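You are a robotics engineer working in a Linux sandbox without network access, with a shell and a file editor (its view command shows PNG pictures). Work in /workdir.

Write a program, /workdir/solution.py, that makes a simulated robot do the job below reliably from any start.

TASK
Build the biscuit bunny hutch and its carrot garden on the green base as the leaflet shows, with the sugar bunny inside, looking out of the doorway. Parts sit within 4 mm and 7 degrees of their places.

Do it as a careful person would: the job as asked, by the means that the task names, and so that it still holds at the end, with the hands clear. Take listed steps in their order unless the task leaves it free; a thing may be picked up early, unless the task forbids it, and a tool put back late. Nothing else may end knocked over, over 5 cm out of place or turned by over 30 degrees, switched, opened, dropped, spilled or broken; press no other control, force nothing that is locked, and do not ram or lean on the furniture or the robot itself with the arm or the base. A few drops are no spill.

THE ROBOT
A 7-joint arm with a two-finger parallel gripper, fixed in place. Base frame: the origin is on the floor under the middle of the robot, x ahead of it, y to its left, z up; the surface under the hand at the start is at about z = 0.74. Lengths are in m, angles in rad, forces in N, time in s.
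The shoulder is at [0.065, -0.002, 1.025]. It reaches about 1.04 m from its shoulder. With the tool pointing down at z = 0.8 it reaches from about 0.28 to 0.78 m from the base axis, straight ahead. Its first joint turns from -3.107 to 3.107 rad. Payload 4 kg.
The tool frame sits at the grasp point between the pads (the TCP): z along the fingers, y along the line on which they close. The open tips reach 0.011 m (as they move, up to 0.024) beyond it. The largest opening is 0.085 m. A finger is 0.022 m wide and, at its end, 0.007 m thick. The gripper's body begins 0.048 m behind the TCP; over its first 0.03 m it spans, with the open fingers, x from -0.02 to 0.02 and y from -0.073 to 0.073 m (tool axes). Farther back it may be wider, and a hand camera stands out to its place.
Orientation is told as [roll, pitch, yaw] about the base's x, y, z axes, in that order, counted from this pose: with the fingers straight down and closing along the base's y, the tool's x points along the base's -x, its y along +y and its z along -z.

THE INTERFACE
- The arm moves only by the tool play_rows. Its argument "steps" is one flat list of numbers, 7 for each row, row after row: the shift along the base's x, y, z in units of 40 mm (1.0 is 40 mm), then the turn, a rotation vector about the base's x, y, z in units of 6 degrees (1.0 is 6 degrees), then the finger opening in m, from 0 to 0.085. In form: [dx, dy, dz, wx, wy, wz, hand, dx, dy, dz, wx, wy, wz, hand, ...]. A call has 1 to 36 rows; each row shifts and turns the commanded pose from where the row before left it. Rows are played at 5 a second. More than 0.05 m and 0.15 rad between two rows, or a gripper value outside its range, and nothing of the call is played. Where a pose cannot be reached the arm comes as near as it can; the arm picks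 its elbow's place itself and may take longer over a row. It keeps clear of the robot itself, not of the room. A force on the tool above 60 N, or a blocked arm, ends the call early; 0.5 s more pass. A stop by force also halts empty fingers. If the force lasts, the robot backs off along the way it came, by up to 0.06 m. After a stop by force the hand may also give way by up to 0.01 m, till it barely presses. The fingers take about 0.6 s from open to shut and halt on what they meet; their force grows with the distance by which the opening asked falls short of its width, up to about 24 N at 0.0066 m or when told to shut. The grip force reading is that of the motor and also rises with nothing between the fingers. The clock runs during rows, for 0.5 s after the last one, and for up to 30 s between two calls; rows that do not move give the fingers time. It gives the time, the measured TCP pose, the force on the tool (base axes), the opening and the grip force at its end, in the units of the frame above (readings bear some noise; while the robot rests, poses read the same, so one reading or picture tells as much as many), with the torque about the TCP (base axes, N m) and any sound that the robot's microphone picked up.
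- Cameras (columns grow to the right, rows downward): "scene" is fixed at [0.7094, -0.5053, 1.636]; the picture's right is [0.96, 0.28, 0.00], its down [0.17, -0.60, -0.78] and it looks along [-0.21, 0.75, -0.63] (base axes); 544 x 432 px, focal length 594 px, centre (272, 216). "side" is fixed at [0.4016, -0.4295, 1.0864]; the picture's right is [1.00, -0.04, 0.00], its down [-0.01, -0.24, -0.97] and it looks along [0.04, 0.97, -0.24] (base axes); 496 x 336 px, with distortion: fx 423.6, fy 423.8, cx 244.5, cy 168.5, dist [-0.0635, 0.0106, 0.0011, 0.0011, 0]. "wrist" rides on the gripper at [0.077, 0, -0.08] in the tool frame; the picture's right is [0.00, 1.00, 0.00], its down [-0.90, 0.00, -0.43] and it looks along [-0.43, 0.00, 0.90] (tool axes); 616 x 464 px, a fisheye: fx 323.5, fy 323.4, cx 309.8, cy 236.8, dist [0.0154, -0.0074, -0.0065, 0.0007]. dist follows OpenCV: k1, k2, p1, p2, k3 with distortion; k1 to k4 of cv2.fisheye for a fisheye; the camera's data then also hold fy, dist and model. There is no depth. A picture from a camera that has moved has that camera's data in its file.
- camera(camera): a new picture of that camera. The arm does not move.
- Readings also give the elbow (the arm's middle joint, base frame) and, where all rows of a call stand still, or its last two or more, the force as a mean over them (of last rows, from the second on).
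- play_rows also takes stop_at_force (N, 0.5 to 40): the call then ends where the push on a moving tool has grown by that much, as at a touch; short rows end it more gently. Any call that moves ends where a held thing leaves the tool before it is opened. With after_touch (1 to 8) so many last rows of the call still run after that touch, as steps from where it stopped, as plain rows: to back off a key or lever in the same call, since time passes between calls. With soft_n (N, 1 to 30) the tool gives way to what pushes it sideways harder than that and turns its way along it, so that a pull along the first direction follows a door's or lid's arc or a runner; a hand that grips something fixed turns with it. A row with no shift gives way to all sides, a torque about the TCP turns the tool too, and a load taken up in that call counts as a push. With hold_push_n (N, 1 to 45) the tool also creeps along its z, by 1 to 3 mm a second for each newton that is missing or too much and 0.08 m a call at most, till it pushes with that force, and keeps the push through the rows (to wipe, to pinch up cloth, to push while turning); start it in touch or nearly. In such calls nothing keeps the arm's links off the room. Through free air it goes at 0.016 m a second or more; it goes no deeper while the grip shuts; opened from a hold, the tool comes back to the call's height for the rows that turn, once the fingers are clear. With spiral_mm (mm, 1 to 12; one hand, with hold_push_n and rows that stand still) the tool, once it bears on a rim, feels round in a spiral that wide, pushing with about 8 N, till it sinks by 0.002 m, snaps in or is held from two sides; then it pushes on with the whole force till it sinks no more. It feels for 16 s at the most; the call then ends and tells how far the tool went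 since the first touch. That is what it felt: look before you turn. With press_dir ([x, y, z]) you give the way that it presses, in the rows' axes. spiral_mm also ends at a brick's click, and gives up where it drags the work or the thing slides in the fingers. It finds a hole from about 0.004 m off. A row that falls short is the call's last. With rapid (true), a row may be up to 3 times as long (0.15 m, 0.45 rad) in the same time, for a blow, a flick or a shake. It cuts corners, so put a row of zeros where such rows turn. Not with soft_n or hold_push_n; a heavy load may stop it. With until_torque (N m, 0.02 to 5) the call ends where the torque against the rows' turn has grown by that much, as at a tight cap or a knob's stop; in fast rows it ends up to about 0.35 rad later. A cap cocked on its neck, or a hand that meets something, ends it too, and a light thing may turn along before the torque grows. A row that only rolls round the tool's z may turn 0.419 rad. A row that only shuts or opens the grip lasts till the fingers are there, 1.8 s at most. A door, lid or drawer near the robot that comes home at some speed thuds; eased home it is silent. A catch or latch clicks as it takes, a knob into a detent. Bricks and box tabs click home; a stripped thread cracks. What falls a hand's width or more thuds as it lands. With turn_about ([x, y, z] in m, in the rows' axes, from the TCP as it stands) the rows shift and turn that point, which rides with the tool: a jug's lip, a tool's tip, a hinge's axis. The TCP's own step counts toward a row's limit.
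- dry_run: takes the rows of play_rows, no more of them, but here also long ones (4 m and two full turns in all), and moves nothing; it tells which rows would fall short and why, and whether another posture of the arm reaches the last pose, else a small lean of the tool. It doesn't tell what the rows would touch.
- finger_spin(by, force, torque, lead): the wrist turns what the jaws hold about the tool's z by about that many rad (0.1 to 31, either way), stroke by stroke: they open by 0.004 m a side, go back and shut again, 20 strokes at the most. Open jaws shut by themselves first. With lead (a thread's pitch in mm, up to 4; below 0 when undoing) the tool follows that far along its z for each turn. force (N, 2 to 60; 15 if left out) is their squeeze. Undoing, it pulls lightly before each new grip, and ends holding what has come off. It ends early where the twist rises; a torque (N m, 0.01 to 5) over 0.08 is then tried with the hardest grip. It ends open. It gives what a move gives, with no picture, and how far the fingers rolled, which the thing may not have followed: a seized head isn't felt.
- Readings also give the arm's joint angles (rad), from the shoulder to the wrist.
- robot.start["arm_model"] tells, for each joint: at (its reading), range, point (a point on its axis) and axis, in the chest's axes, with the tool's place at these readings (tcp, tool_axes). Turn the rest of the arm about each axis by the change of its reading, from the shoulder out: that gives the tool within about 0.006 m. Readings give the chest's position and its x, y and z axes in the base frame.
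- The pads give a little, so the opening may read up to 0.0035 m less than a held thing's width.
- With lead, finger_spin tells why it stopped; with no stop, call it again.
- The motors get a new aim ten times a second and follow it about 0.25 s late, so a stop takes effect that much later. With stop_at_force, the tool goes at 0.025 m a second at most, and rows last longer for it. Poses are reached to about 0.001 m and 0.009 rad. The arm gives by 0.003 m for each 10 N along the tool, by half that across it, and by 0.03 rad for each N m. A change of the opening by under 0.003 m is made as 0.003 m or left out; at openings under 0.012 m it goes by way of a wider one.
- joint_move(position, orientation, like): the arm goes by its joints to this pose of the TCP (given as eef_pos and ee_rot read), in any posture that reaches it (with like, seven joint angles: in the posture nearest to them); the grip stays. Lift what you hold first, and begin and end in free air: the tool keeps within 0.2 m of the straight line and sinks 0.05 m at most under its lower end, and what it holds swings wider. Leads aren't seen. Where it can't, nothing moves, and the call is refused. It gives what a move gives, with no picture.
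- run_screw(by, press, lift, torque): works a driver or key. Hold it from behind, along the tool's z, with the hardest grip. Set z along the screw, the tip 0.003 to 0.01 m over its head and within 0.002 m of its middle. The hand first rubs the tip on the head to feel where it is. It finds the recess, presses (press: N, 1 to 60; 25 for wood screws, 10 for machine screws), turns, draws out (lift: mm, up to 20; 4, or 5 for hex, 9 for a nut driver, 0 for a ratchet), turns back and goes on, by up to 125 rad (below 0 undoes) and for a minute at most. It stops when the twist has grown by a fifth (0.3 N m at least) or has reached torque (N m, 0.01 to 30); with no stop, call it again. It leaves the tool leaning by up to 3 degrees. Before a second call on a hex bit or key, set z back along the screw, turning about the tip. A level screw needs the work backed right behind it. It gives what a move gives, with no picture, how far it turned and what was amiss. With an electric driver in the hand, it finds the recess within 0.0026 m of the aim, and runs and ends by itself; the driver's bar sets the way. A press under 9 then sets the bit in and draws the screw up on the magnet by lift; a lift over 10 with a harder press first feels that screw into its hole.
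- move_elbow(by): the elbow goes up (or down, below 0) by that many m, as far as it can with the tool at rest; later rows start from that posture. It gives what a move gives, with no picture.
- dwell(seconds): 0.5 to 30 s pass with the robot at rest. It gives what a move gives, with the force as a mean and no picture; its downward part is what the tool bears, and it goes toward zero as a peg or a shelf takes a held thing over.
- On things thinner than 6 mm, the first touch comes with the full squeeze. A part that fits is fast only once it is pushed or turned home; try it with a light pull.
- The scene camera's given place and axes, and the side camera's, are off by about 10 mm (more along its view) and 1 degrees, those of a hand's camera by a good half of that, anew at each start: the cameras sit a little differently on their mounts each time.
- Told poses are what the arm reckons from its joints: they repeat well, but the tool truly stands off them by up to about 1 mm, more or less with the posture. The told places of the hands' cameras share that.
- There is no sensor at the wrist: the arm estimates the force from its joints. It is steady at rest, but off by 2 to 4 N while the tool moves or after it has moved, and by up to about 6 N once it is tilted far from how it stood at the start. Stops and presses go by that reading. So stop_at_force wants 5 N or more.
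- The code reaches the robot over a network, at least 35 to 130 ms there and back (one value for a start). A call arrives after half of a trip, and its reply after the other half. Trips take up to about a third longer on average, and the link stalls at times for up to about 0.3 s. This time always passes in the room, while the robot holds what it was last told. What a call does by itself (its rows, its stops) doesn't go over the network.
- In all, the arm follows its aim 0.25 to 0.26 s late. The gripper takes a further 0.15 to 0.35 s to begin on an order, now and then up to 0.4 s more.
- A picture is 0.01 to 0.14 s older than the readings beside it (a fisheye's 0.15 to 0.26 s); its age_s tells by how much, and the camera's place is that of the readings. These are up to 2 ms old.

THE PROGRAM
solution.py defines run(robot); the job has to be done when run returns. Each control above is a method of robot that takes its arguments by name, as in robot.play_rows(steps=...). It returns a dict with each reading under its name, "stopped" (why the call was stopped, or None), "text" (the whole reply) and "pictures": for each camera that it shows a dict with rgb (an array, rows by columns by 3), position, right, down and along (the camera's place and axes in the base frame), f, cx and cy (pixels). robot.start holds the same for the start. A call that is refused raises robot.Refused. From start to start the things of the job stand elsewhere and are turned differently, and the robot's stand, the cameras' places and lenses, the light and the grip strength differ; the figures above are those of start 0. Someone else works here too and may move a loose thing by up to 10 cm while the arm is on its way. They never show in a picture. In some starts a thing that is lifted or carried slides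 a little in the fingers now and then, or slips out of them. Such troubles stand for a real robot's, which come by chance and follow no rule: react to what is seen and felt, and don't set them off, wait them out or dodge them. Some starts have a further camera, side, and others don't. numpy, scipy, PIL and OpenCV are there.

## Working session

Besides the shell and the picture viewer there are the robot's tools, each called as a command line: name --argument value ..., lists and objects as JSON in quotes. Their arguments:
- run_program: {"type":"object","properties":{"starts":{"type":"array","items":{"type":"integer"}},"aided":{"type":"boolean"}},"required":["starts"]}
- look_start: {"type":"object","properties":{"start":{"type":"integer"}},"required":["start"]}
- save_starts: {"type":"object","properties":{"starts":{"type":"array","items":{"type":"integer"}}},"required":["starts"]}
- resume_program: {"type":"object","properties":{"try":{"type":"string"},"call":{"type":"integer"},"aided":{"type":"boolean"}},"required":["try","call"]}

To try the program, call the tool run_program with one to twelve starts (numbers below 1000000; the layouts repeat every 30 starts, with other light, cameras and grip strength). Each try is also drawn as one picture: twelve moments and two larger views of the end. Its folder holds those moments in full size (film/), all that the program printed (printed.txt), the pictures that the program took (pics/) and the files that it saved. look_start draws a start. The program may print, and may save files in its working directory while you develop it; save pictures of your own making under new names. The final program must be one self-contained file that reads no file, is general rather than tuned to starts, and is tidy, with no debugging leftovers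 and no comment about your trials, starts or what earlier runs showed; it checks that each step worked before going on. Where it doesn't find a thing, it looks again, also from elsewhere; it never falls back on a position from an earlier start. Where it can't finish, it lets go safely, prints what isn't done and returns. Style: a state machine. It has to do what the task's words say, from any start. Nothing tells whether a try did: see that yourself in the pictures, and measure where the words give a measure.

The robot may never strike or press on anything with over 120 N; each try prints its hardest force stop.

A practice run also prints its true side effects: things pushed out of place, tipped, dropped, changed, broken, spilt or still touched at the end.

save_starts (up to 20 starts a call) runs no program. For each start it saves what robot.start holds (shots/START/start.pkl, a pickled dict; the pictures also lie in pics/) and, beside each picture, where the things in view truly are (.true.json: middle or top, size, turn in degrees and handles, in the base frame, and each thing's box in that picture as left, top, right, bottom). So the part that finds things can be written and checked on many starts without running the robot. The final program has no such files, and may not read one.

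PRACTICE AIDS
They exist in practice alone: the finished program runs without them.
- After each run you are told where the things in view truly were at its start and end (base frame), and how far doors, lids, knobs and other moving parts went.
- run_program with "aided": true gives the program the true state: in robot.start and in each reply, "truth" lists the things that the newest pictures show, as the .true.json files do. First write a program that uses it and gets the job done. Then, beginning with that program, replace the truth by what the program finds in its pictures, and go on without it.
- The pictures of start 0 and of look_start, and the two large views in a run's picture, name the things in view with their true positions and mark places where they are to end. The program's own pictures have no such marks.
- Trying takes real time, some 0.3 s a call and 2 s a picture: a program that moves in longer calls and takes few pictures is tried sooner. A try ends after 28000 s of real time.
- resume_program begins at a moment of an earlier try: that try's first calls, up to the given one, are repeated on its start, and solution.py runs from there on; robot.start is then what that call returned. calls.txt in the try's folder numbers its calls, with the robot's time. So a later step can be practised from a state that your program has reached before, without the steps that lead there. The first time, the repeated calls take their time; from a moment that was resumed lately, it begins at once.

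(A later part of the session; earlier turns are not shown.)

View /workdir/view/scenes12.png

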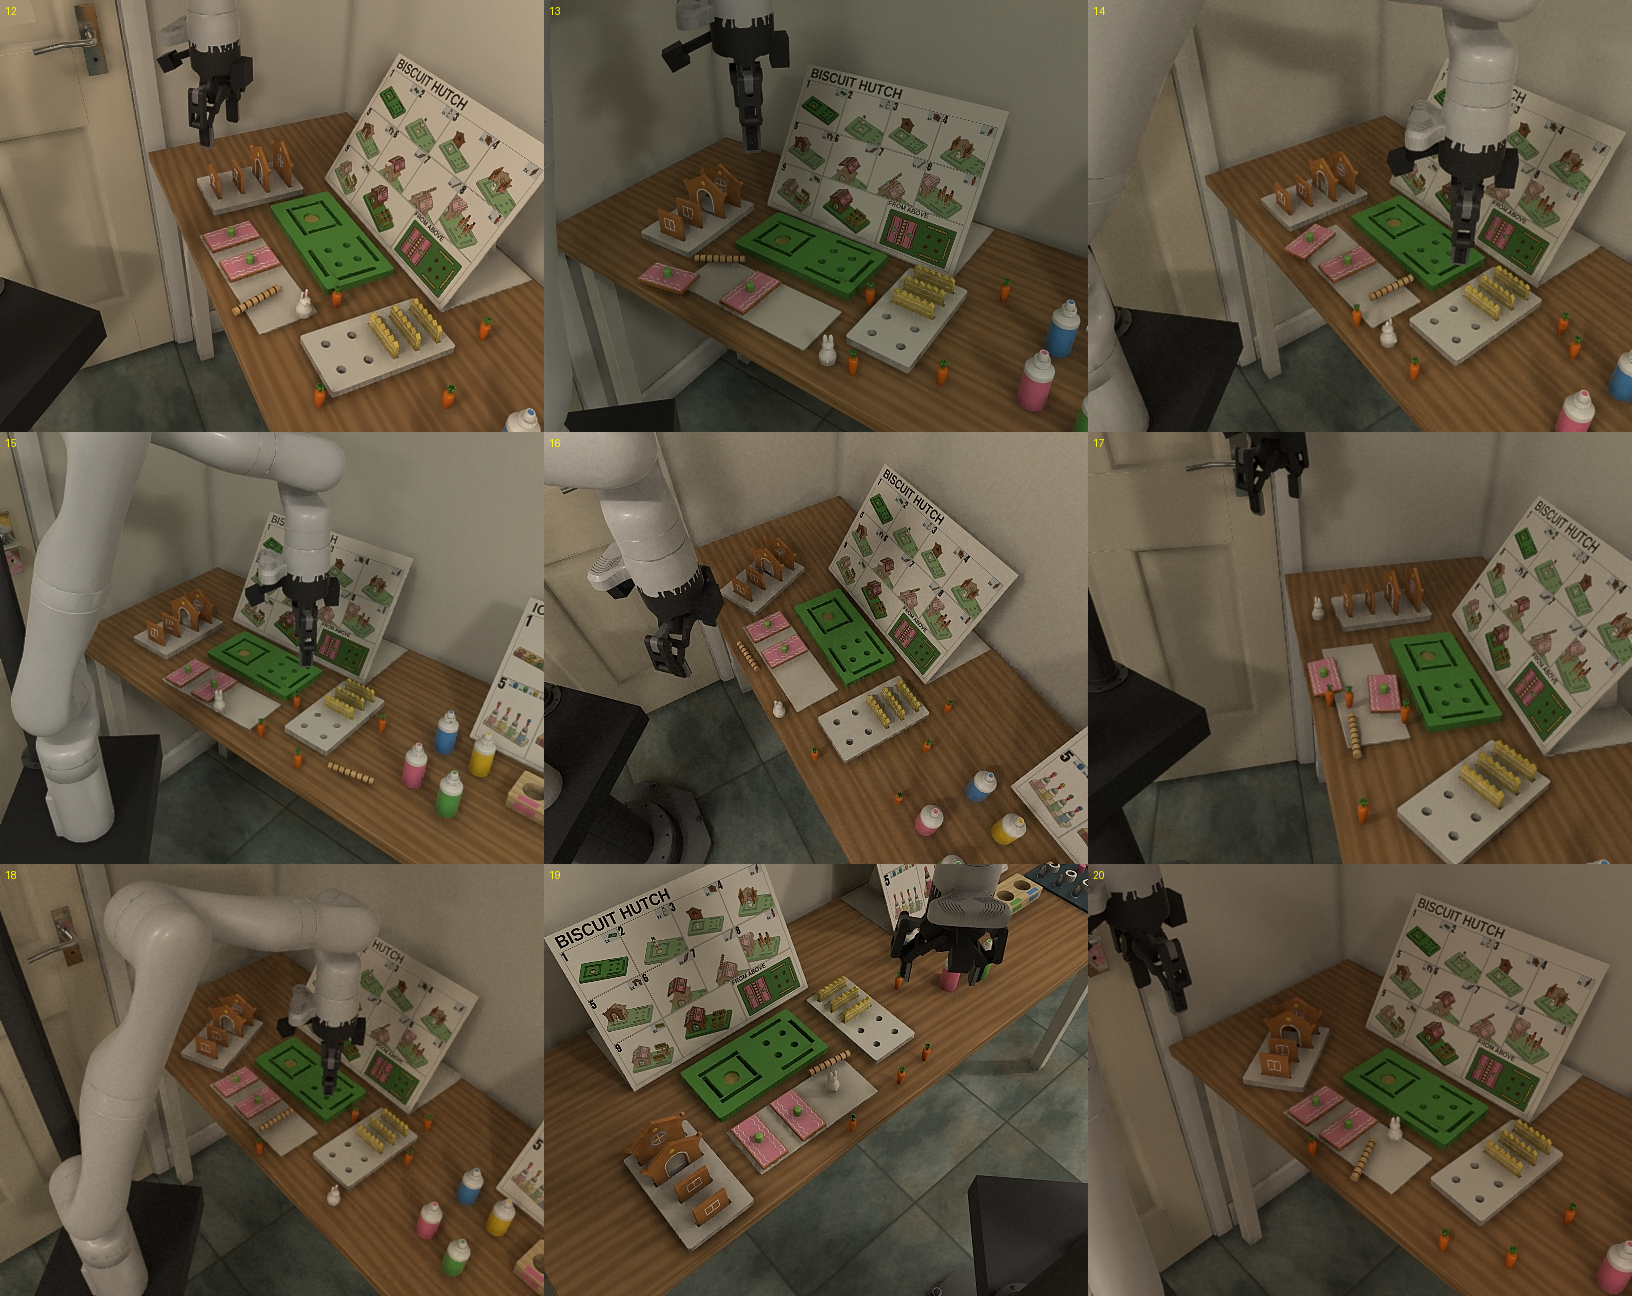

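View /workdir/view/scenes21.png

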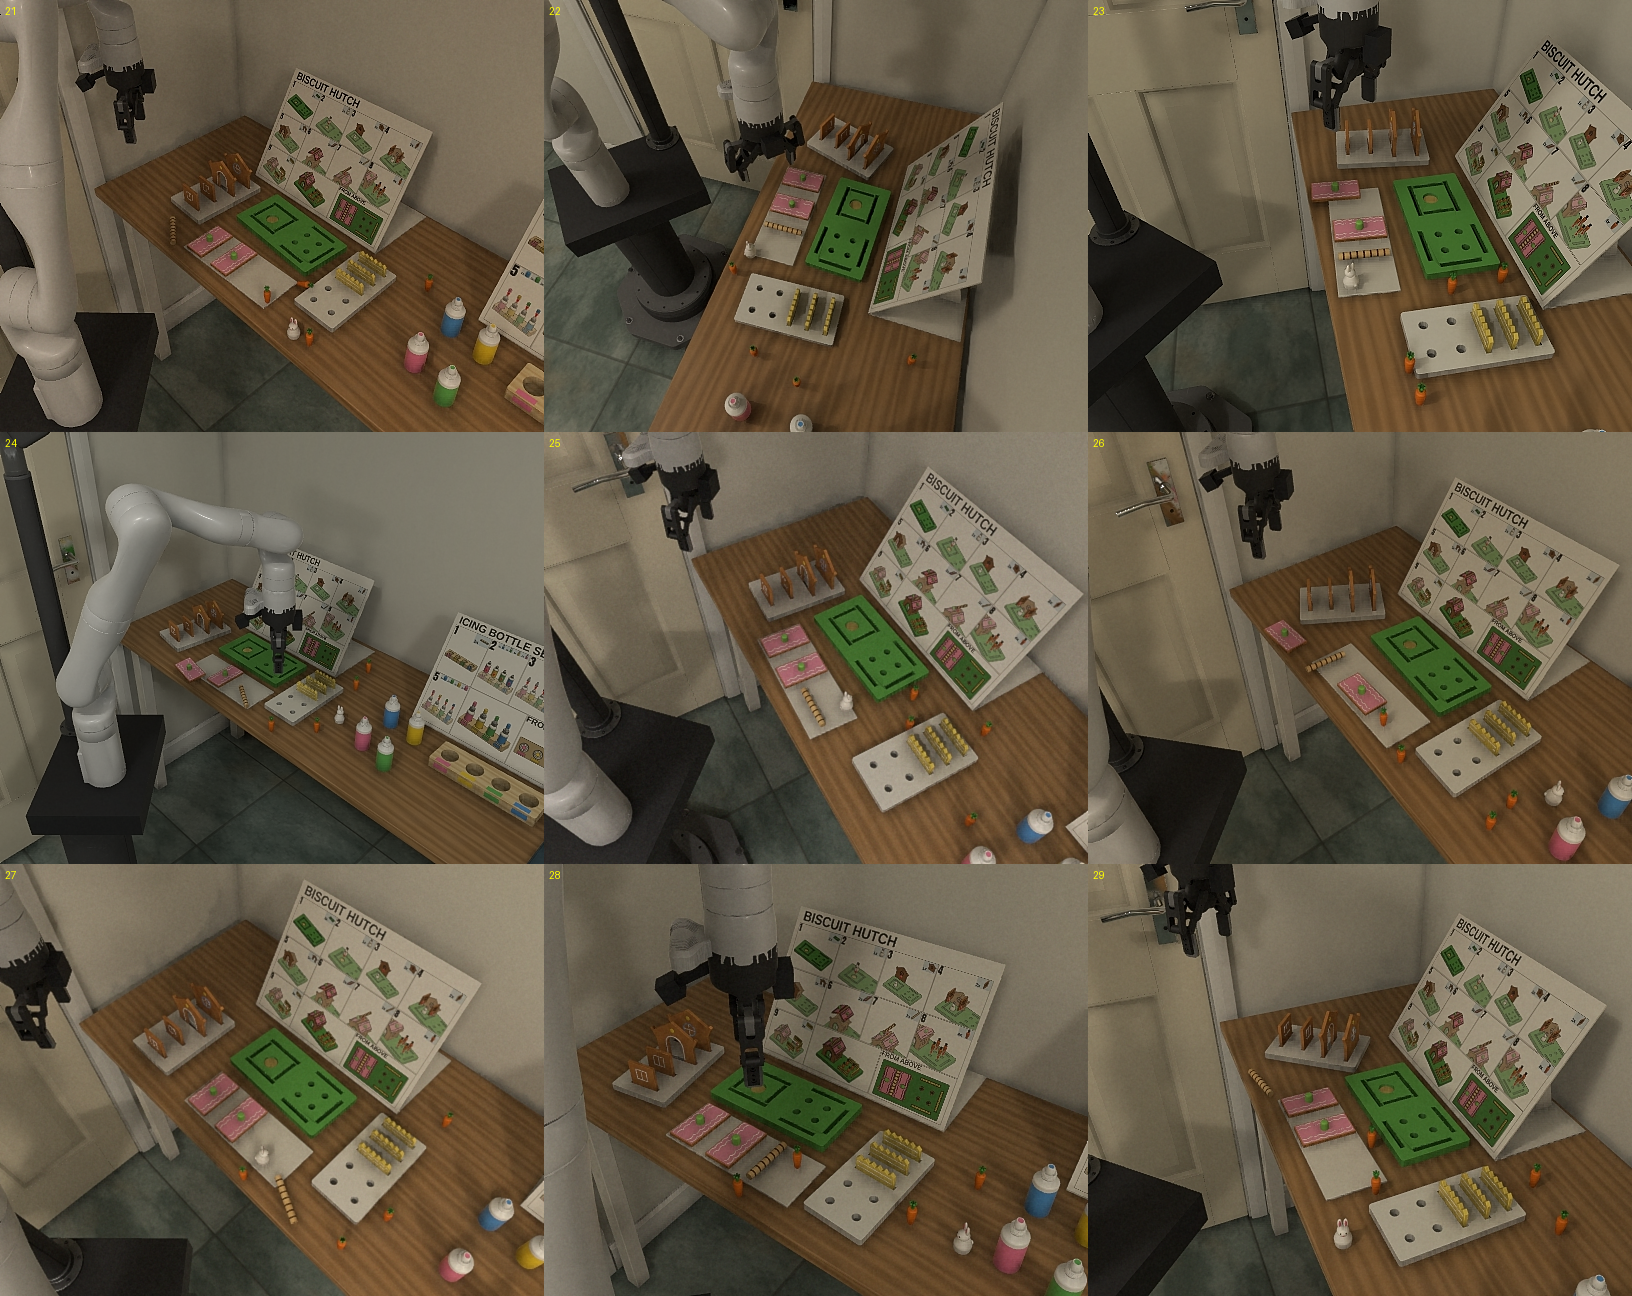

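look_start --start 2

```text
time: 0.0
eef_pos: [0.3739, 0.2668, 1.0173]
ee_rot: [0.0, 0.0, -0.002]
force: [0.0, 0.0, 0.0]
wrist_torque: [0.0, 0.0, 0.0]
finger_gap: 0.0852
grip_force: 0.0
joint angles: [0.534, 0.288, -0.222, 1.621, 0.066, 1.239, 2.372]
elbow: [0.165, 0.055, 1.4289]
chest position: [-0.0, -0.0001, 1.025]
chest axes: [[1.0, 0.0, 0.0], [0.0, 1.0, 0.0], [0.0, 0.0, 1.0]]
pictures: runs/003_start2/pics/000_scene.png, runs/003_start2/pics/000_wrist.png, runs/003_start2/pics/000_side.png
```

View /workdir/runs/003_start2/pics/000_scene.png

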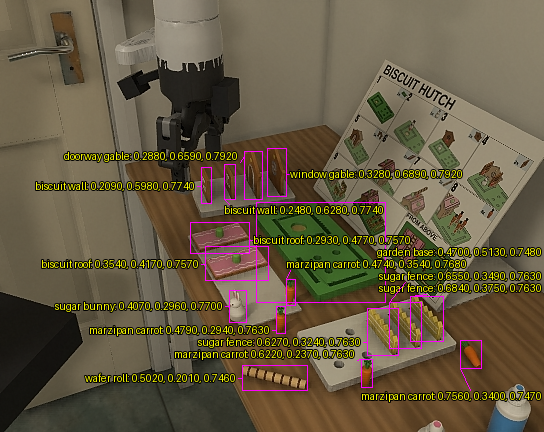

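```bash
cd /workdir; ls -R runs pics; python3 -c "
from PIL import Image
im=Image.open('shots/2/pics/000_scene.png'); im.crop((300,50,544,320)).resize((1220,1350),Image.LANCZOS).save('view/a.png')
"
```

```text
pics:

runs:
003_start2

runs/003_start2:
pics

runs/003_start2/pics:
000_scene.json
000_scene.png
000_side.json
000_side.png
000_wrist.json
000_wrist.png
```

```bash
mkdir -p /workdir/dev; cd /workdir; cat > dev/camlib.py <<'E'
import numpy as np, json, cv2
class Cam:
    def __init__(s,d):
        s.p=np.array(d['position'],float); R=np.array([d['right'],d['down'],d['along']],float).T
        u,_,vt=np.linalg.svd(R); s.R=u@vt
        s.fx=d['f']; s.fy=d.get('fy',d['f']); s.cx=d['cx']; s.cy=d['cy']; s.dist=np.array(d.get('dist',[0]*5),float); s.model=d.get('model','pin')
    def proj(s,P):
        X=(np.atleast_2d(P)-s.p)@s.R
        if s.model=='fisheye':
            r=np.hypot(X[:,0],X[:,1]); t=np.arctan2(r,X[:,2]); k=s.dist; t2=t*t
            td=t*(1+t2*(k[0]+t2*(k[1]+t2*(k[2]+t2*k[3])))); sc=td/np.maximum(r,1e-12)
            x,y=X[:,0]*sc,X[:,1]*sc
        else:
            x,y=X[:,0]/X[:,2],X[:,1]/X[:,2]; k1,k2,p1,p2,k3=s.dist; r2=x*x+y*y; g=1+r2*(k1+r2*(k2+r2*k3))
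            x,y=x*g+2*p1*x*y+p2*(r2+2*x*x),y*g+p1*(r2+2*y*y)+2*p2*x*y
        return np.c_[s.fx*x+s.cx,s.fy*y+s.cy]
    def ray(s,uv):
        uv=np.atleast_2d(np.array(uv,float)); x=(uv[:,0]-s.cx)/s.fx; y=(uv[:,1]-s.cy)/s.fy
        if s.model=='fisheye':
            td=np.hypot(x,y); t=td.copy(); k=s.dist
            for _ in range(8):
                t2=t*t; t=td/(1+t2*(k[0]+t2*(k[1]+t2*(k[2]+t2*k[3]))))
            sc=np.sin(t)/np.maximum(td,1e-12); D=np.c_[x*sc,y*sc,np.cos(t)]
        else:
            K=np.array([[s.fx,0,s.cx],[0,s.fy,s.cy],[0,0,1]]); q=cv2.undistortPoints(uv[:,None],K,s.dist)[:,0]
            D=np.c_[q,np.ones(len(q))]; D/=np.linalg.norm(D,axis=1)[:,None]
        return D@s.R.T
    def hit(s,uv,z):
        D=s.ray(uv); return s.p+D*((z-s.p[2])/D[:,2])[:,None]
def load(f): return Cam(json.load(open(f)))
def tri(cams,uvs):
    A=np.zeros((3,3));b=np.zeros(3)
    for c,uv in zip(cams,uvs):
        d=c.ray(uv)[0];M=np.eye(3)-np.outer(d,d);A+=M;b+=M@c.p
    return np.linalg.solve(A,b)
E
python3 -c "
import sys; sys.path.insert(0,'dev')
from camlib import *
a=load('shots/0/pics/000_scene.json');b=load('shots/0/pics/000_side.json')
sa=lambda x,y:(170+x/4,70+y/4); sb=lambda x,y:(130+x/4.5,80+y/4.5)
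c=np.array([.47,.513,0]);R=np.array([[.7071,-.7071,0],[.7071,.7071,0],[0,0,1]])
for n,p,q in [('TL',(703,53),(590,47)),('TR',(1194,385),(1215,77)),('BL',(480,465),(440,480)),('baseFL',(310,590),(328,550)),('baseFR',(522,850),(690,665))]:
    P=tri([a,b],[sa(*p),sb(*q)]);print(n,P.round(3),(R@(P-c)).round(3))
for n,p,z in [('BR',(878,868),.745),('tableFL',(0,690),.74),('tableBL',(518,220),.74),('tableF',(360,1280),.74),('tableB',(1280,880),.74),('blue',(1055,1250),.74),('tray',(322,965),.745),('tray',(100,668),.745)]:
    P=a.hit(sa(*p),z)[0];print(n,P.round(3),(R@(P-c)).round(3))
"
```

```text
TL [0.507 0.792 1.001] [-0.171  0.223  1.001]
TR [0.798 0.508 1.005] [0.236 0.228 1.005]
BL [0.406 0.688 0.749] [-0.169  0.078  0.749]
baseFL [0.346 0.522 0.761] [-0.094 -0.081  0.761]
baseFR [0.517 0.351 0.762] [ 0.148 -0.081  0.762]
BR [0.705 0.397 0.745] [0.248 0.084 0.745]
tableFL [0.207 0.405 0.74 ] [-0.11  -0.262  0.74 ]
tableBL [0.363 0.998 0.74 ] [-0.418  0.267  0.74 ]
tableF [0.518 0.086 0.74 ] [ 0.335 -0.268  0.74 ]
tableB [0.907 0.451 0.74 ] [0.353 0.265 0.74 ]
blue [0.811 0.187 0.74 ] [0.472 0.011 0.74 ]
tray [0.447 0.253 0.745] [ 0.167 -0.2    0.745]
tray [0.257 0.434 0.745] [-0.095 -0.207  0.745]
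```

```bash
cd /workdir; cat > dev/xlib.py <<'E'
import numpy as np, time, pickle
from scipy.spatial.transform import Rotation as Rot
R0=np.diag([-1.,1,-1])
def rz(a): return Rot.from_rotvec([0,0,a]).as_matrix()
def rv(v): return Rot.from_rotvec(v).as_matrix()
CAMP=np.array([0.077,0,-0.08]); CAMR=np.array([[0,1,0],[-0.903,0,-0.429],[-0.429,0,0.903]]).T
class Arm:
    def __init__(s,robot):
        s.r=robot; s.take(robot.start); s.g=0.085; s.log=[]
    def take(s,o):
        s.o=o; s.p=np.array(o['eef_pos']); s.R=Rot.from_euler('xyz',o['ee_rot']).as_matrix()@R0
        if o.get('truth'): s.truth=o['truth']
    def rows(s,p,R,g,step=0.04,turn=0.13,hold=0):
        d=np.array(p)-s.p; w=Rot.from_matrix(R@s.R.T).as_rotvec()
        n=max(1,int(np.ceil(max(np.linalg.norm(d)/step,np.linalg.norm(w)/turn))))
        return [list(d/n/0.04)+list(w/n/np.radians(6))+[g] for _ in range(n)]+[[0]*6+[g]]*hold
    def go(s,p,R=None,g=None,step=0.04,turn=0.13,hold=0,**kw):
        R=s.R if R is None else R
        if g is not None: s.g=g
        rows=s.rows(p,R,s.g,step,turn,hold)
        for i in range(0,len(rows),36):
            t=time.time()
            o=s.r.play_rows(steps=[float(x) for r in rows[i:i+36] for x in r],**kw); s.take(o)
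            if o['stopped']: print('STOP',o['stopped']); break
        print('go err',((s.p-p)*1000).round(1),np.degrees(Rot.from_matrix(s.R@R.T).as_rotvec()).round(2),'F',o['force'],'gap',o['finger_gap'],o['grip_force'],'t',o['time'],'rt %.1f'%(time.time()-t),list(o.get('pictures',{})),'q',o['joint angles'])
        return o
    def pic(s,c='wrist',tag=''):
        t=time.time(); o=s.r.camera(camera=c); s.take(o)
        s.log.append(dict(tag=tag,cam=c,pic=o['pictures'][c],p=s.p,R=s.R,truth=o.get('truth'),gap=o['finger_gap']))
        print('pic',len(s.log)-1,tag,c,'rt %.1f'%(time.time()-t))
        return o
    def save(s): pickle.dump(s.log,open('log.pkl','wb'))
def find(T,n):
    T=T['things'] if isinstance(T,dict) else T
    return [t for t in T if t['name']==n]
def look_pose(target,az,tilt,dist):
    """camera looks at target, heading az, tool tilted forward by tilt"""
    R=rz(az)@rv([0,-tilt,0])@R0
    along=R@CAMR[:,2]; return np.array(target)-along*dist-R@CAMP,R
E
cat > dev/x1.py <<'E'
def run(robot):
    a=Arm(robot); T=robot.start['truth']; print(T)
    b=find(T,'garden base')[0]; c=np.array([*b['centre'][:2],0]); yaw=np.radians(b['yaw']); G=rz(yaw); W=lambda *p:c+G@np.array(p)
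    az=yaw+np.pi/2
    o=a.go(a.p+[0,0,0.02]); print(o['text'])
    for row,(v,z) in enumerate([(0.185,0.93),(0.15,0.865),(0.115,0.80)]):
        for u in ([-0.14,-0.045,0.045,0.14][::(-1)**row]):
            p,R=look_pose(W(u,v,z),az,np.radians(32 if row<2 else 22),0.175); a.go(p,R); a.pic(tag=f'leaf{row}_{u}')
    for u,d in [(0.06,0.2),(0,0.25),(-0.06,0.2)]:
        p,R=look_pose(W(u,0,0.756),az,np.radians(-20),d); a.go(p,R); a.pic(tag='base')
    a.pic('scene'); a.pic('side')
    a.save()
E
cat dev/xlib.py dev/x1.py > solution.py
```

```text
(no output)
```

run_program --starts '[2]' --aided true

```text
start 2: the program crashed; ended at 4 s after 3 calls; force stops 0; side effects: none; picture: runs/004_start2/film.png
truly, at the start (base frame, m): garden base middle [0.47, 0.513, 0.748], turned -45.0 degrees; window gable middle [0.328, 0.689, 0.792], turned -53.0 degrees; doorway gable middle [0.288, 0.659, 0.792], turned -53.0 degrees; biscuit wall middle [0.248, 0.628, 0.774], turned -53.0 degrees; biscuit wall middle [0.209, 0.598, 0.774], turned -53.0 degrees; sugar fence middle [0.684, 0.375, 0.763], turned -48.0 degrees; sugar fence middle [0.655, 0.349, 0.763], turned -48.0 degrees; sugar fence middle [0.627, 0.324, 0.763], turned -48.0 degrees; marzipan carrot middle [0.474, 0.354, 0.768], turned 148.0 degrees; marzipan carrot middle [0.622, 0.237, 0.763], turned 48.0 degrees; marzipan carrot middle [0.479, 0.294, 0.763], turned 150.0 degrees; marzipan carrot middle [0.756, 0.34, 0.747], turned -150.0 degrees; biscuit roof middle [0.293, 0.477, 0.757], turned -45.0 degrees; biscuit roof middle [0.354, 0.417, 0.757], turned -45.0 degrees; wafer roll middle [0.502, 0.201, 0.746], turned 93.0 degrees; sugar bunny middle [0.407, 0.296, 0.77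], turned -33.0 degrees
truly, at the end (base frame, m): garden base middle [0.47, 0.513, 0.748], turned -45.0 degrees; window gable middle [0.328, 0.689, 0.792], turned -53.0 degrees; doorway gable middle [0.288, 0.659, 0.792], turned -53.0 degrees; biscuit wall middle [0.248, 0.628, 0.774], turned -53.0 degrees; biscuit wall middle [0.209, 0.598, 0.774], turned -53.0 degrees; sugar fence middle [0.684, 0.375, 0.763], turned -48.0 degrees; sugar fence middle [0.655, 0.349, 0.763], turned -48.0 degrees; sugar fence middle [0.627, 0.324, 0.763], turned -48.0 degrees; marzipan carrot middle [0.474, 0.354, 0.768], turned 148.0 degrees; marzipan carrot middle [0.622, 0.237, 0.763], turned 48.0 degrees; marzipan carrot middle [0.479, 0.294, 0.763], turned 150.0 degrees; marzipan carrot middle [0.756, 0.34, 0.747], turned -150.0 degrees; biscuit roof middle [0.293, 0.477, 0.757], turned -45.0 degrees; biscuit roof middle [0.354, 0.417, 0.757], turned -45.0 degrees; wafer roll middle [0.502, 0.201, 0.746], turned 93.0 degrees; sugar bunny middle [0.407, 0.296, 0.77], turned -33.0 degrees
3], 'size': [0.015, 0.015, 0.047], 'yaw': 48.0, 'tilt': 0, 'foot_top_z': [0.74, 0.787]}, {'name': 'marzipan carrot', 'centre': [0.479, 0.294, 0.763], 'size': [0.015, 0.015, 0.047], 'yaw': 150.0, 'tilt': 0, 'foot_top_z': [0.74, 0.787]}, {'name': 'marzipan carrot', 'centre': [0.756, 0.34, 0.747], 'size': [0.015, 0.015, 0.047], 'yaw': -150.0, 'tilt': 90, 'foot_top_z': [0.738, 0.756]}, {'name': 'biscuit roof', 'centre': [0.293, 0.477, 0.757], 'size': [0.054, 0.098, 0.023], 'yaw': -45.0, 'tilt': 0, 'foot_top_z': [0.745, 0.768]}, {'name': 'biscuit roof', 'centre': [0.354, 0.417, 0.757], 'size': [0.054, 0.098, 0.023], 'yaw': -45.0, 'tilt': 0, 'foot_top_z': [0.745, 0.768]}, {'name': 'wafer roll', 'centre':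 [0.502, 0.201, 0.746], 'size': [0.013, 0.09, 0.013], 'yaw': 93.0, 'tilt': 0, 'foot_top_z': [0.74, 0.753]}, {'name': 'sugar bunny', 'centre': [0.407, 0.296, 0.77], 'size': [0.026, 0.026, 0.051], 'yaw': -33.0, 'tilt': 0, 'foot_top_z': [0.745, 0.796]}]
go err [-0.2  0.2  0. ] [0. 0. 0.] F [-1.8, 0.2, 1.8] gap 0.0852 0.0 t 1.2 rt 1.0 [] q [0.531, 0.274, -0.225, 1.574, 0.063, 1.3, 2.375]
time: 1.2
eef_pos: [0.3737, 0.267, 1.0373]
ee_rot: [0.0, 0.0, -0.002]
force: [-1.8, 0.2, 1.8]
wrist_torque: [-0.03, -0.32, 0.02]
finger_gap: 0.0852
grip_force: 0.0
joint angles: [0.531, 0.274, -0.225, 1.574, 0.063, 1.3, 2.375]
elbow: [0.1601, 0.052, 1.43]
joints allow a turn about the tool's z of: [5.76, -0.698]
chest position: [-0.0, -0.0001, 1.025]
chest axes: [[1.0, 0.0, 0.0], [0.0, 1.0, 0.0], [0.0, 0.0, 1.0]]
go err [-0.4  0.5  0.9] [-0.16 -0.04  0.23] F [-0.2, -2.8, -0.2] gap 0.0852 0.0 t 4.2 rt 2.2 [] q [1.038, 1.023, -0.309, 0.525, 0.499, 1.107, 2.688]
Traceback (most recent call last):
  File "solution.py", line 47, in run
    p,R=look_pose(W(u,v,z),az,np.radians(32 if row<2 else 22),0.175); a.go(p,R); a.pic(tag=f'leaf{row}_{u}')
                                                                                 ~~~~~^^^^^^^^^^^^^^^^^^^^^^
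  File "solution.py", line 28, in pic
    t=time.time(); o=s.r.camera(camera=c); s.take(o)
                                           ~~~~~~^^^
  File "solution.py", line 11, in take
    s.o=o; s.p=np.array(o['eef_pos']); s.R=Rot.from_euler('xyz',o['ee_rot']).as_matrix()@R0
                        ~^^^^^^^^^^^
KeyError: 'eef_pos'
```

```bash
cd /workdir; python3 - <<'E'
s=open('dev/xlib.py').read()
s=s.replace("o=s.r.camera(camera=c); s.take(o)\n","o=s.r.camera(camera=c); s.truth=o.get('truth')\n").replace("gap=o['finger_gap']","gap=s.o['finger_gap']")
open('dev/xlib.py','w').write(s)
s=open('dev/x1.py').read().replace("; print(T)","").replace("; print(o['text'])","")
open('dev/x1.py','w').write(s)
E
cat dev/xlib.py dev/x1.py > solution.py
```

```text
(no output)
```

run_program --starts '[2]' --aided true

```text
start 2: the program ran to its end; ended at 24 s after 33 calls; force stops 0; side effects: none; picture: runs/005_start2/film.png
truly, at the start (base frame, m): garden base middle [0.47, 0.513, 0.748], turned -45.0 degrees; window gable middle [0.328, 0.689, 0.792], turned -53.0 degrees; doorway gable middle [0.288, 0.659, 0.792], turned -53.0 degrees; biscuit wall middle [0.248, 0.628, 0.774], turned -53.0 degrees; biscuit wall middle [0.209, 0.598, 0.774], turned -53.0 degrees; sugar fence middle [0.684, 0.375, 0.763], turned -48.0 degrees; sugar fence middle [0.655, 0.349, 0.763], turned -48.0 degrees; sugar fence middle [0.627, 0.324, 0.763], turned -48.0 degrees; marzipan carrot middle [0.474, 0.354, 0.768], turned 148.0 degrees; marzipan carrot middle [0.622, 0.237, 0.763], turned 48.0 degrees; marzipan carrot middle [0.479, 0.294, 0.763], turned 150.0 degrees; marzipan carrot middle [0.756, 0.34, 0.747], turned -150.0 degrees; biscuit roof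 middle [0.293, 0.477, 0.757], turned -45.0 degrees; biscuit roof middle [0.354, 0.417, 0.757], turned -45.0 degrees; wafer roll middle [0.502, 0.201, 0.746], turned 93.0 degrees; sugar bunny middle [0.407, 0.296, 0.77], turned -33.0 degrees
truly, at the end (base frame, m): garden base middle [0.47, 0.513, 0.748], turned -45.0 degrees; window gable middle [0.328, 0.689, 0.792], turned -53.0 degrees; doorway gable middle [0.288, 0.659, 0.792], turned -53.0 degrees; biscuit wall middle [0.248, 0.628, 0.774], turned -53.0 degrees; biscuit wall middle [0.209, 0.598, 0.774], turned -53.0 degrees; sugar fence middle [0.684, 0.375, 0.763], turned -48.0 degrees; sugar fence middle [0.655, 0.349, 0.763], turned -48.0 degrees; sugar fence middle [0.627, 0.324, 0.763], turned -48.0 degrees; marzipan carrot middle [0.474, 0.354, 0.768], turned 148.0 degrees; marzipan carrot middle [0.622, 0.237, 0.763], turned 48.0 degrees; marzipan carrot middle [0.479, 0.294, 0.763], turned 150.0 degrees; marzipan carrot middle [0.756, 0.34, 0.747], turned -150.0 degrees; biscuit roof middle [0.293, 0.477, 0.757], turned -45.0 degrees; biscuit roof middle [0.354, 0.417, 0.757], turned -45.0 degrees; wafer roll middle [0.502, 0.201, 0.746], turned 93.0 degrees; sugar bunny middle [0.407, 0.296, 0.77], turned -33.0 degrees
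0.06 -0.02] F [-1.5, -1.3, 0.9] gap 0.0852 0.1 t 5.5 rt 1.0 [] q [0.853, 0.932, -0.353, 0.735, 0.473, 0.979, 2.775]
pic 1 leaf0_-0.045 wrist rt 1.0
go err [-1.2  0.4 -0.4] [ 0.23  0.11 -0.16] F [-0.9, -0.4, 1.0] gap 0.0852 0.1 t 6.7 rt 0.9 [] q [0.688, 0.904, -0.405, 0.81, 0.442, 0.927, 2.897]
pic 2 leaf0_0.045 wrist rt 0.7
go err [ 0.5  0.1 -0.4] [0.13 0.01 0.15] F [-1.2, 0.6, 1.7] gap 0.0852 0.1 t 7.9 rt 0.9 [] q [0.52, 0.927, -0.469, 0.78, 0.407, 0.939, 3.072]
pic 3 leaf0_0.14 wrist rt 0.8
go err [ 0.5 -0.8  0.1] [-0.1   0.03 -0.34] F [-0.9, 0.3, 1.6] gap 0.0852 0.1 t 9.0 rt 0.8 [] q [0.45, 0.887, -0.501, 1.1, 0.522, 0.698, 2.932]
pic 4 leaf1_0.14 wrist rt 0.7
go err [0.3 0.5 0.2] [-0.14  0.14  0.09] F [1.3, -0.9, -0.2] gap 0.0852 0.1 t 10.2 rt 0.9 [] q [0.634, 0.869, -0.436, 1.11, 0.562, 0.702, 2.758]
pic 5 leaf1_0.045 wrist rt 0.8
go err [-0.1 -0.1 -0.5] [-0.39 -0.43  0.13] F [-0.4, -0.7, 0.5] gap 0.0852 0.1 t 11.4 rt 0.9 [] q [0.817, 0.883, -0.372, 1.066, 0.604, 0.74, 2.601]
pic 6 leaf1_-0.045 wrist rt 0.9
go err [ 0.7 -0.3  1. ] [ 0.28 -0.01 -0.19] F [-1.1, -2.0, 0.8] gap 0.0852 0.1 t 13.4 rt 1.4 [] q [0.991, 0.939, -0.337, 0.932, 0.623, 0.829, 2.482]
pic 7 leaf1_-0.14 wrist rt 0.8
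go err [-0.7  0.9 -0.2] [ 0.   -0.    0.32] F [-0.1, -1.5, 1.2] gap 0.0852 0.2 t 15.1 rt 1.2 [] q [0.979, 1.051, -0.393, 0.822, 0.559, 0.986, 2.573]
pic 8 leaf2_-0.14 wrist rt 0.8
go err [-1.  -0.8 -0.4] [-0.    0.16  0.02] F [-0.3, -0.5, 2.1] gap 0.0852 0.0 t 16.3 rt 1.0 [] q [0.799, 0.988, -0.428, 0.977, 0.552, 0.895, 2.669]
pic 9 leaf2_-0.045 wrist rt 0.8
go err [ 0.4  1.  -0.4] [-0.12  0.12 -0.08] F [0.2, -1.6, -0.1] gap 0.0852 0.0 t 18.2 rt 1.3 [] q [0.637, 0.976, -0.469, 1.021, 0.541, 0.864, 2.8]
pic 10 leaf2_0.045 wrist rt 0.9
go err [-0.  -0.5 -0.3] [ 0.19  0.19 -0.26] F [1.0, -0.4, 0.3] gap 0.0852 0.0 t 19.6 rt 1.0 [] q [0.473, 0.983, -0.492, 1.016, 0.49, 0.853, 2.978]
pic 11 leaf2_0.14 wrist rt 0.7
go err [44.8 -5.6  9.9] [ 13.5  -13.48   0.09] F [-2.1, 0.1, 0.7] gap 0.0852 0.1 t 21.4 rt 1.3 [] q [0.668, 1.292, -0.787, 0.284, 0.749, 1.66, 3.058]
pic 12 base wrist rt 0.8
go err [ 86.3 -43.1 -39.1] [ 13.   -12.85  -0.04] F [-1.5, 0.0, 0.6] gap 0.0852 0.0 t 22.5 rt 0.8 [] q [0.684, 1.323, -0.962, 0.227, 0.925, 1.714, 3.056]
pic 13 base wrist rt 0.8
go err [120.8 -85.3   9.7] [ 12.27 -12.61  -0.03] F [-1.3, -0.1, 0.4] gap 0.0852 0.1 t 23.9 rt 1.0 [] q [0.709, 1.354, -1.161, 0.171, 1.133, 1.758, 3.06]
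pic 14 base wrist rt 1.0
pic 15  scene rt 0.4
pic 16  side rt 0.4
```

```bash
cd /workdir; ls -R runs/005_start2 | head -80; python3 -c "
import pickle,numpy as np
from PIL import Image
L=pickle.load(open('runs/005_start2/log.pkl','rb'))
def sheet(ids,f,crop=(100,20,520,400),sc=2,cols=2):
    w,h=(crop[2]-crop[0])*sc,(crop[3]-crop[1])*sc
    W=Image.new('RGB',(cols*w,h*((len(ids)+cols-1)//cols)))
    for j,i in enumerate(ids): W.paste(Image.fromarray(L[i]['pic']['rgb']).crop(crop).rotate(180).resize((w,h),Image.LANCZOS),((j%cols)*w,(j//cols)*h))
    W.save(f)
sheet([0,1,2,3],'view/a.png');sheet([7,6,5,4],'view/b.png');sheet([8,9,10,11],'view/c.png')
"
```

```text
runs/005_start2:
calls.txt
film
film.png
log.pkl
pics
printed.txt
solution.py

runs/005_start2/film:
00_0s.png
01_6s.png
02_6s.png
03_11s.png
04_11s.png
05_18s.png
06_18s.png
07_24s.png
08_24s.png
09_24s.png
10_24s.png
11_24s.png

runs/005_start2/pics:
000_scene.json
000_scene.png
000_side.json
000_side.png
000_wrist.json
000_wrist.png
003_wrist.json
003_wrist.png
006_wrist.json
006_wrist.png
008_wrist.json
008_wrist.png
010_wrist.json
010_wrist.png
012_wrist.json
012_wrist.png
014_wrist.json
014_wrist.png
017_wrist.json
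017_wrist.png
019_wrist.json
019_wrist.png
021_wrist.json
021_wrist.png
023_wrist.json
023_wrist.png
026_wrist.json
026_wrist.png
028_wrist.json
028_wrist.png
030_wrist.json
030_wrist.png
032_wrist.json
032_wrist.png
035_wrist.json
035_wrist.png
036_scene.json
036_scene.png
037_side.json
037_side.png
```

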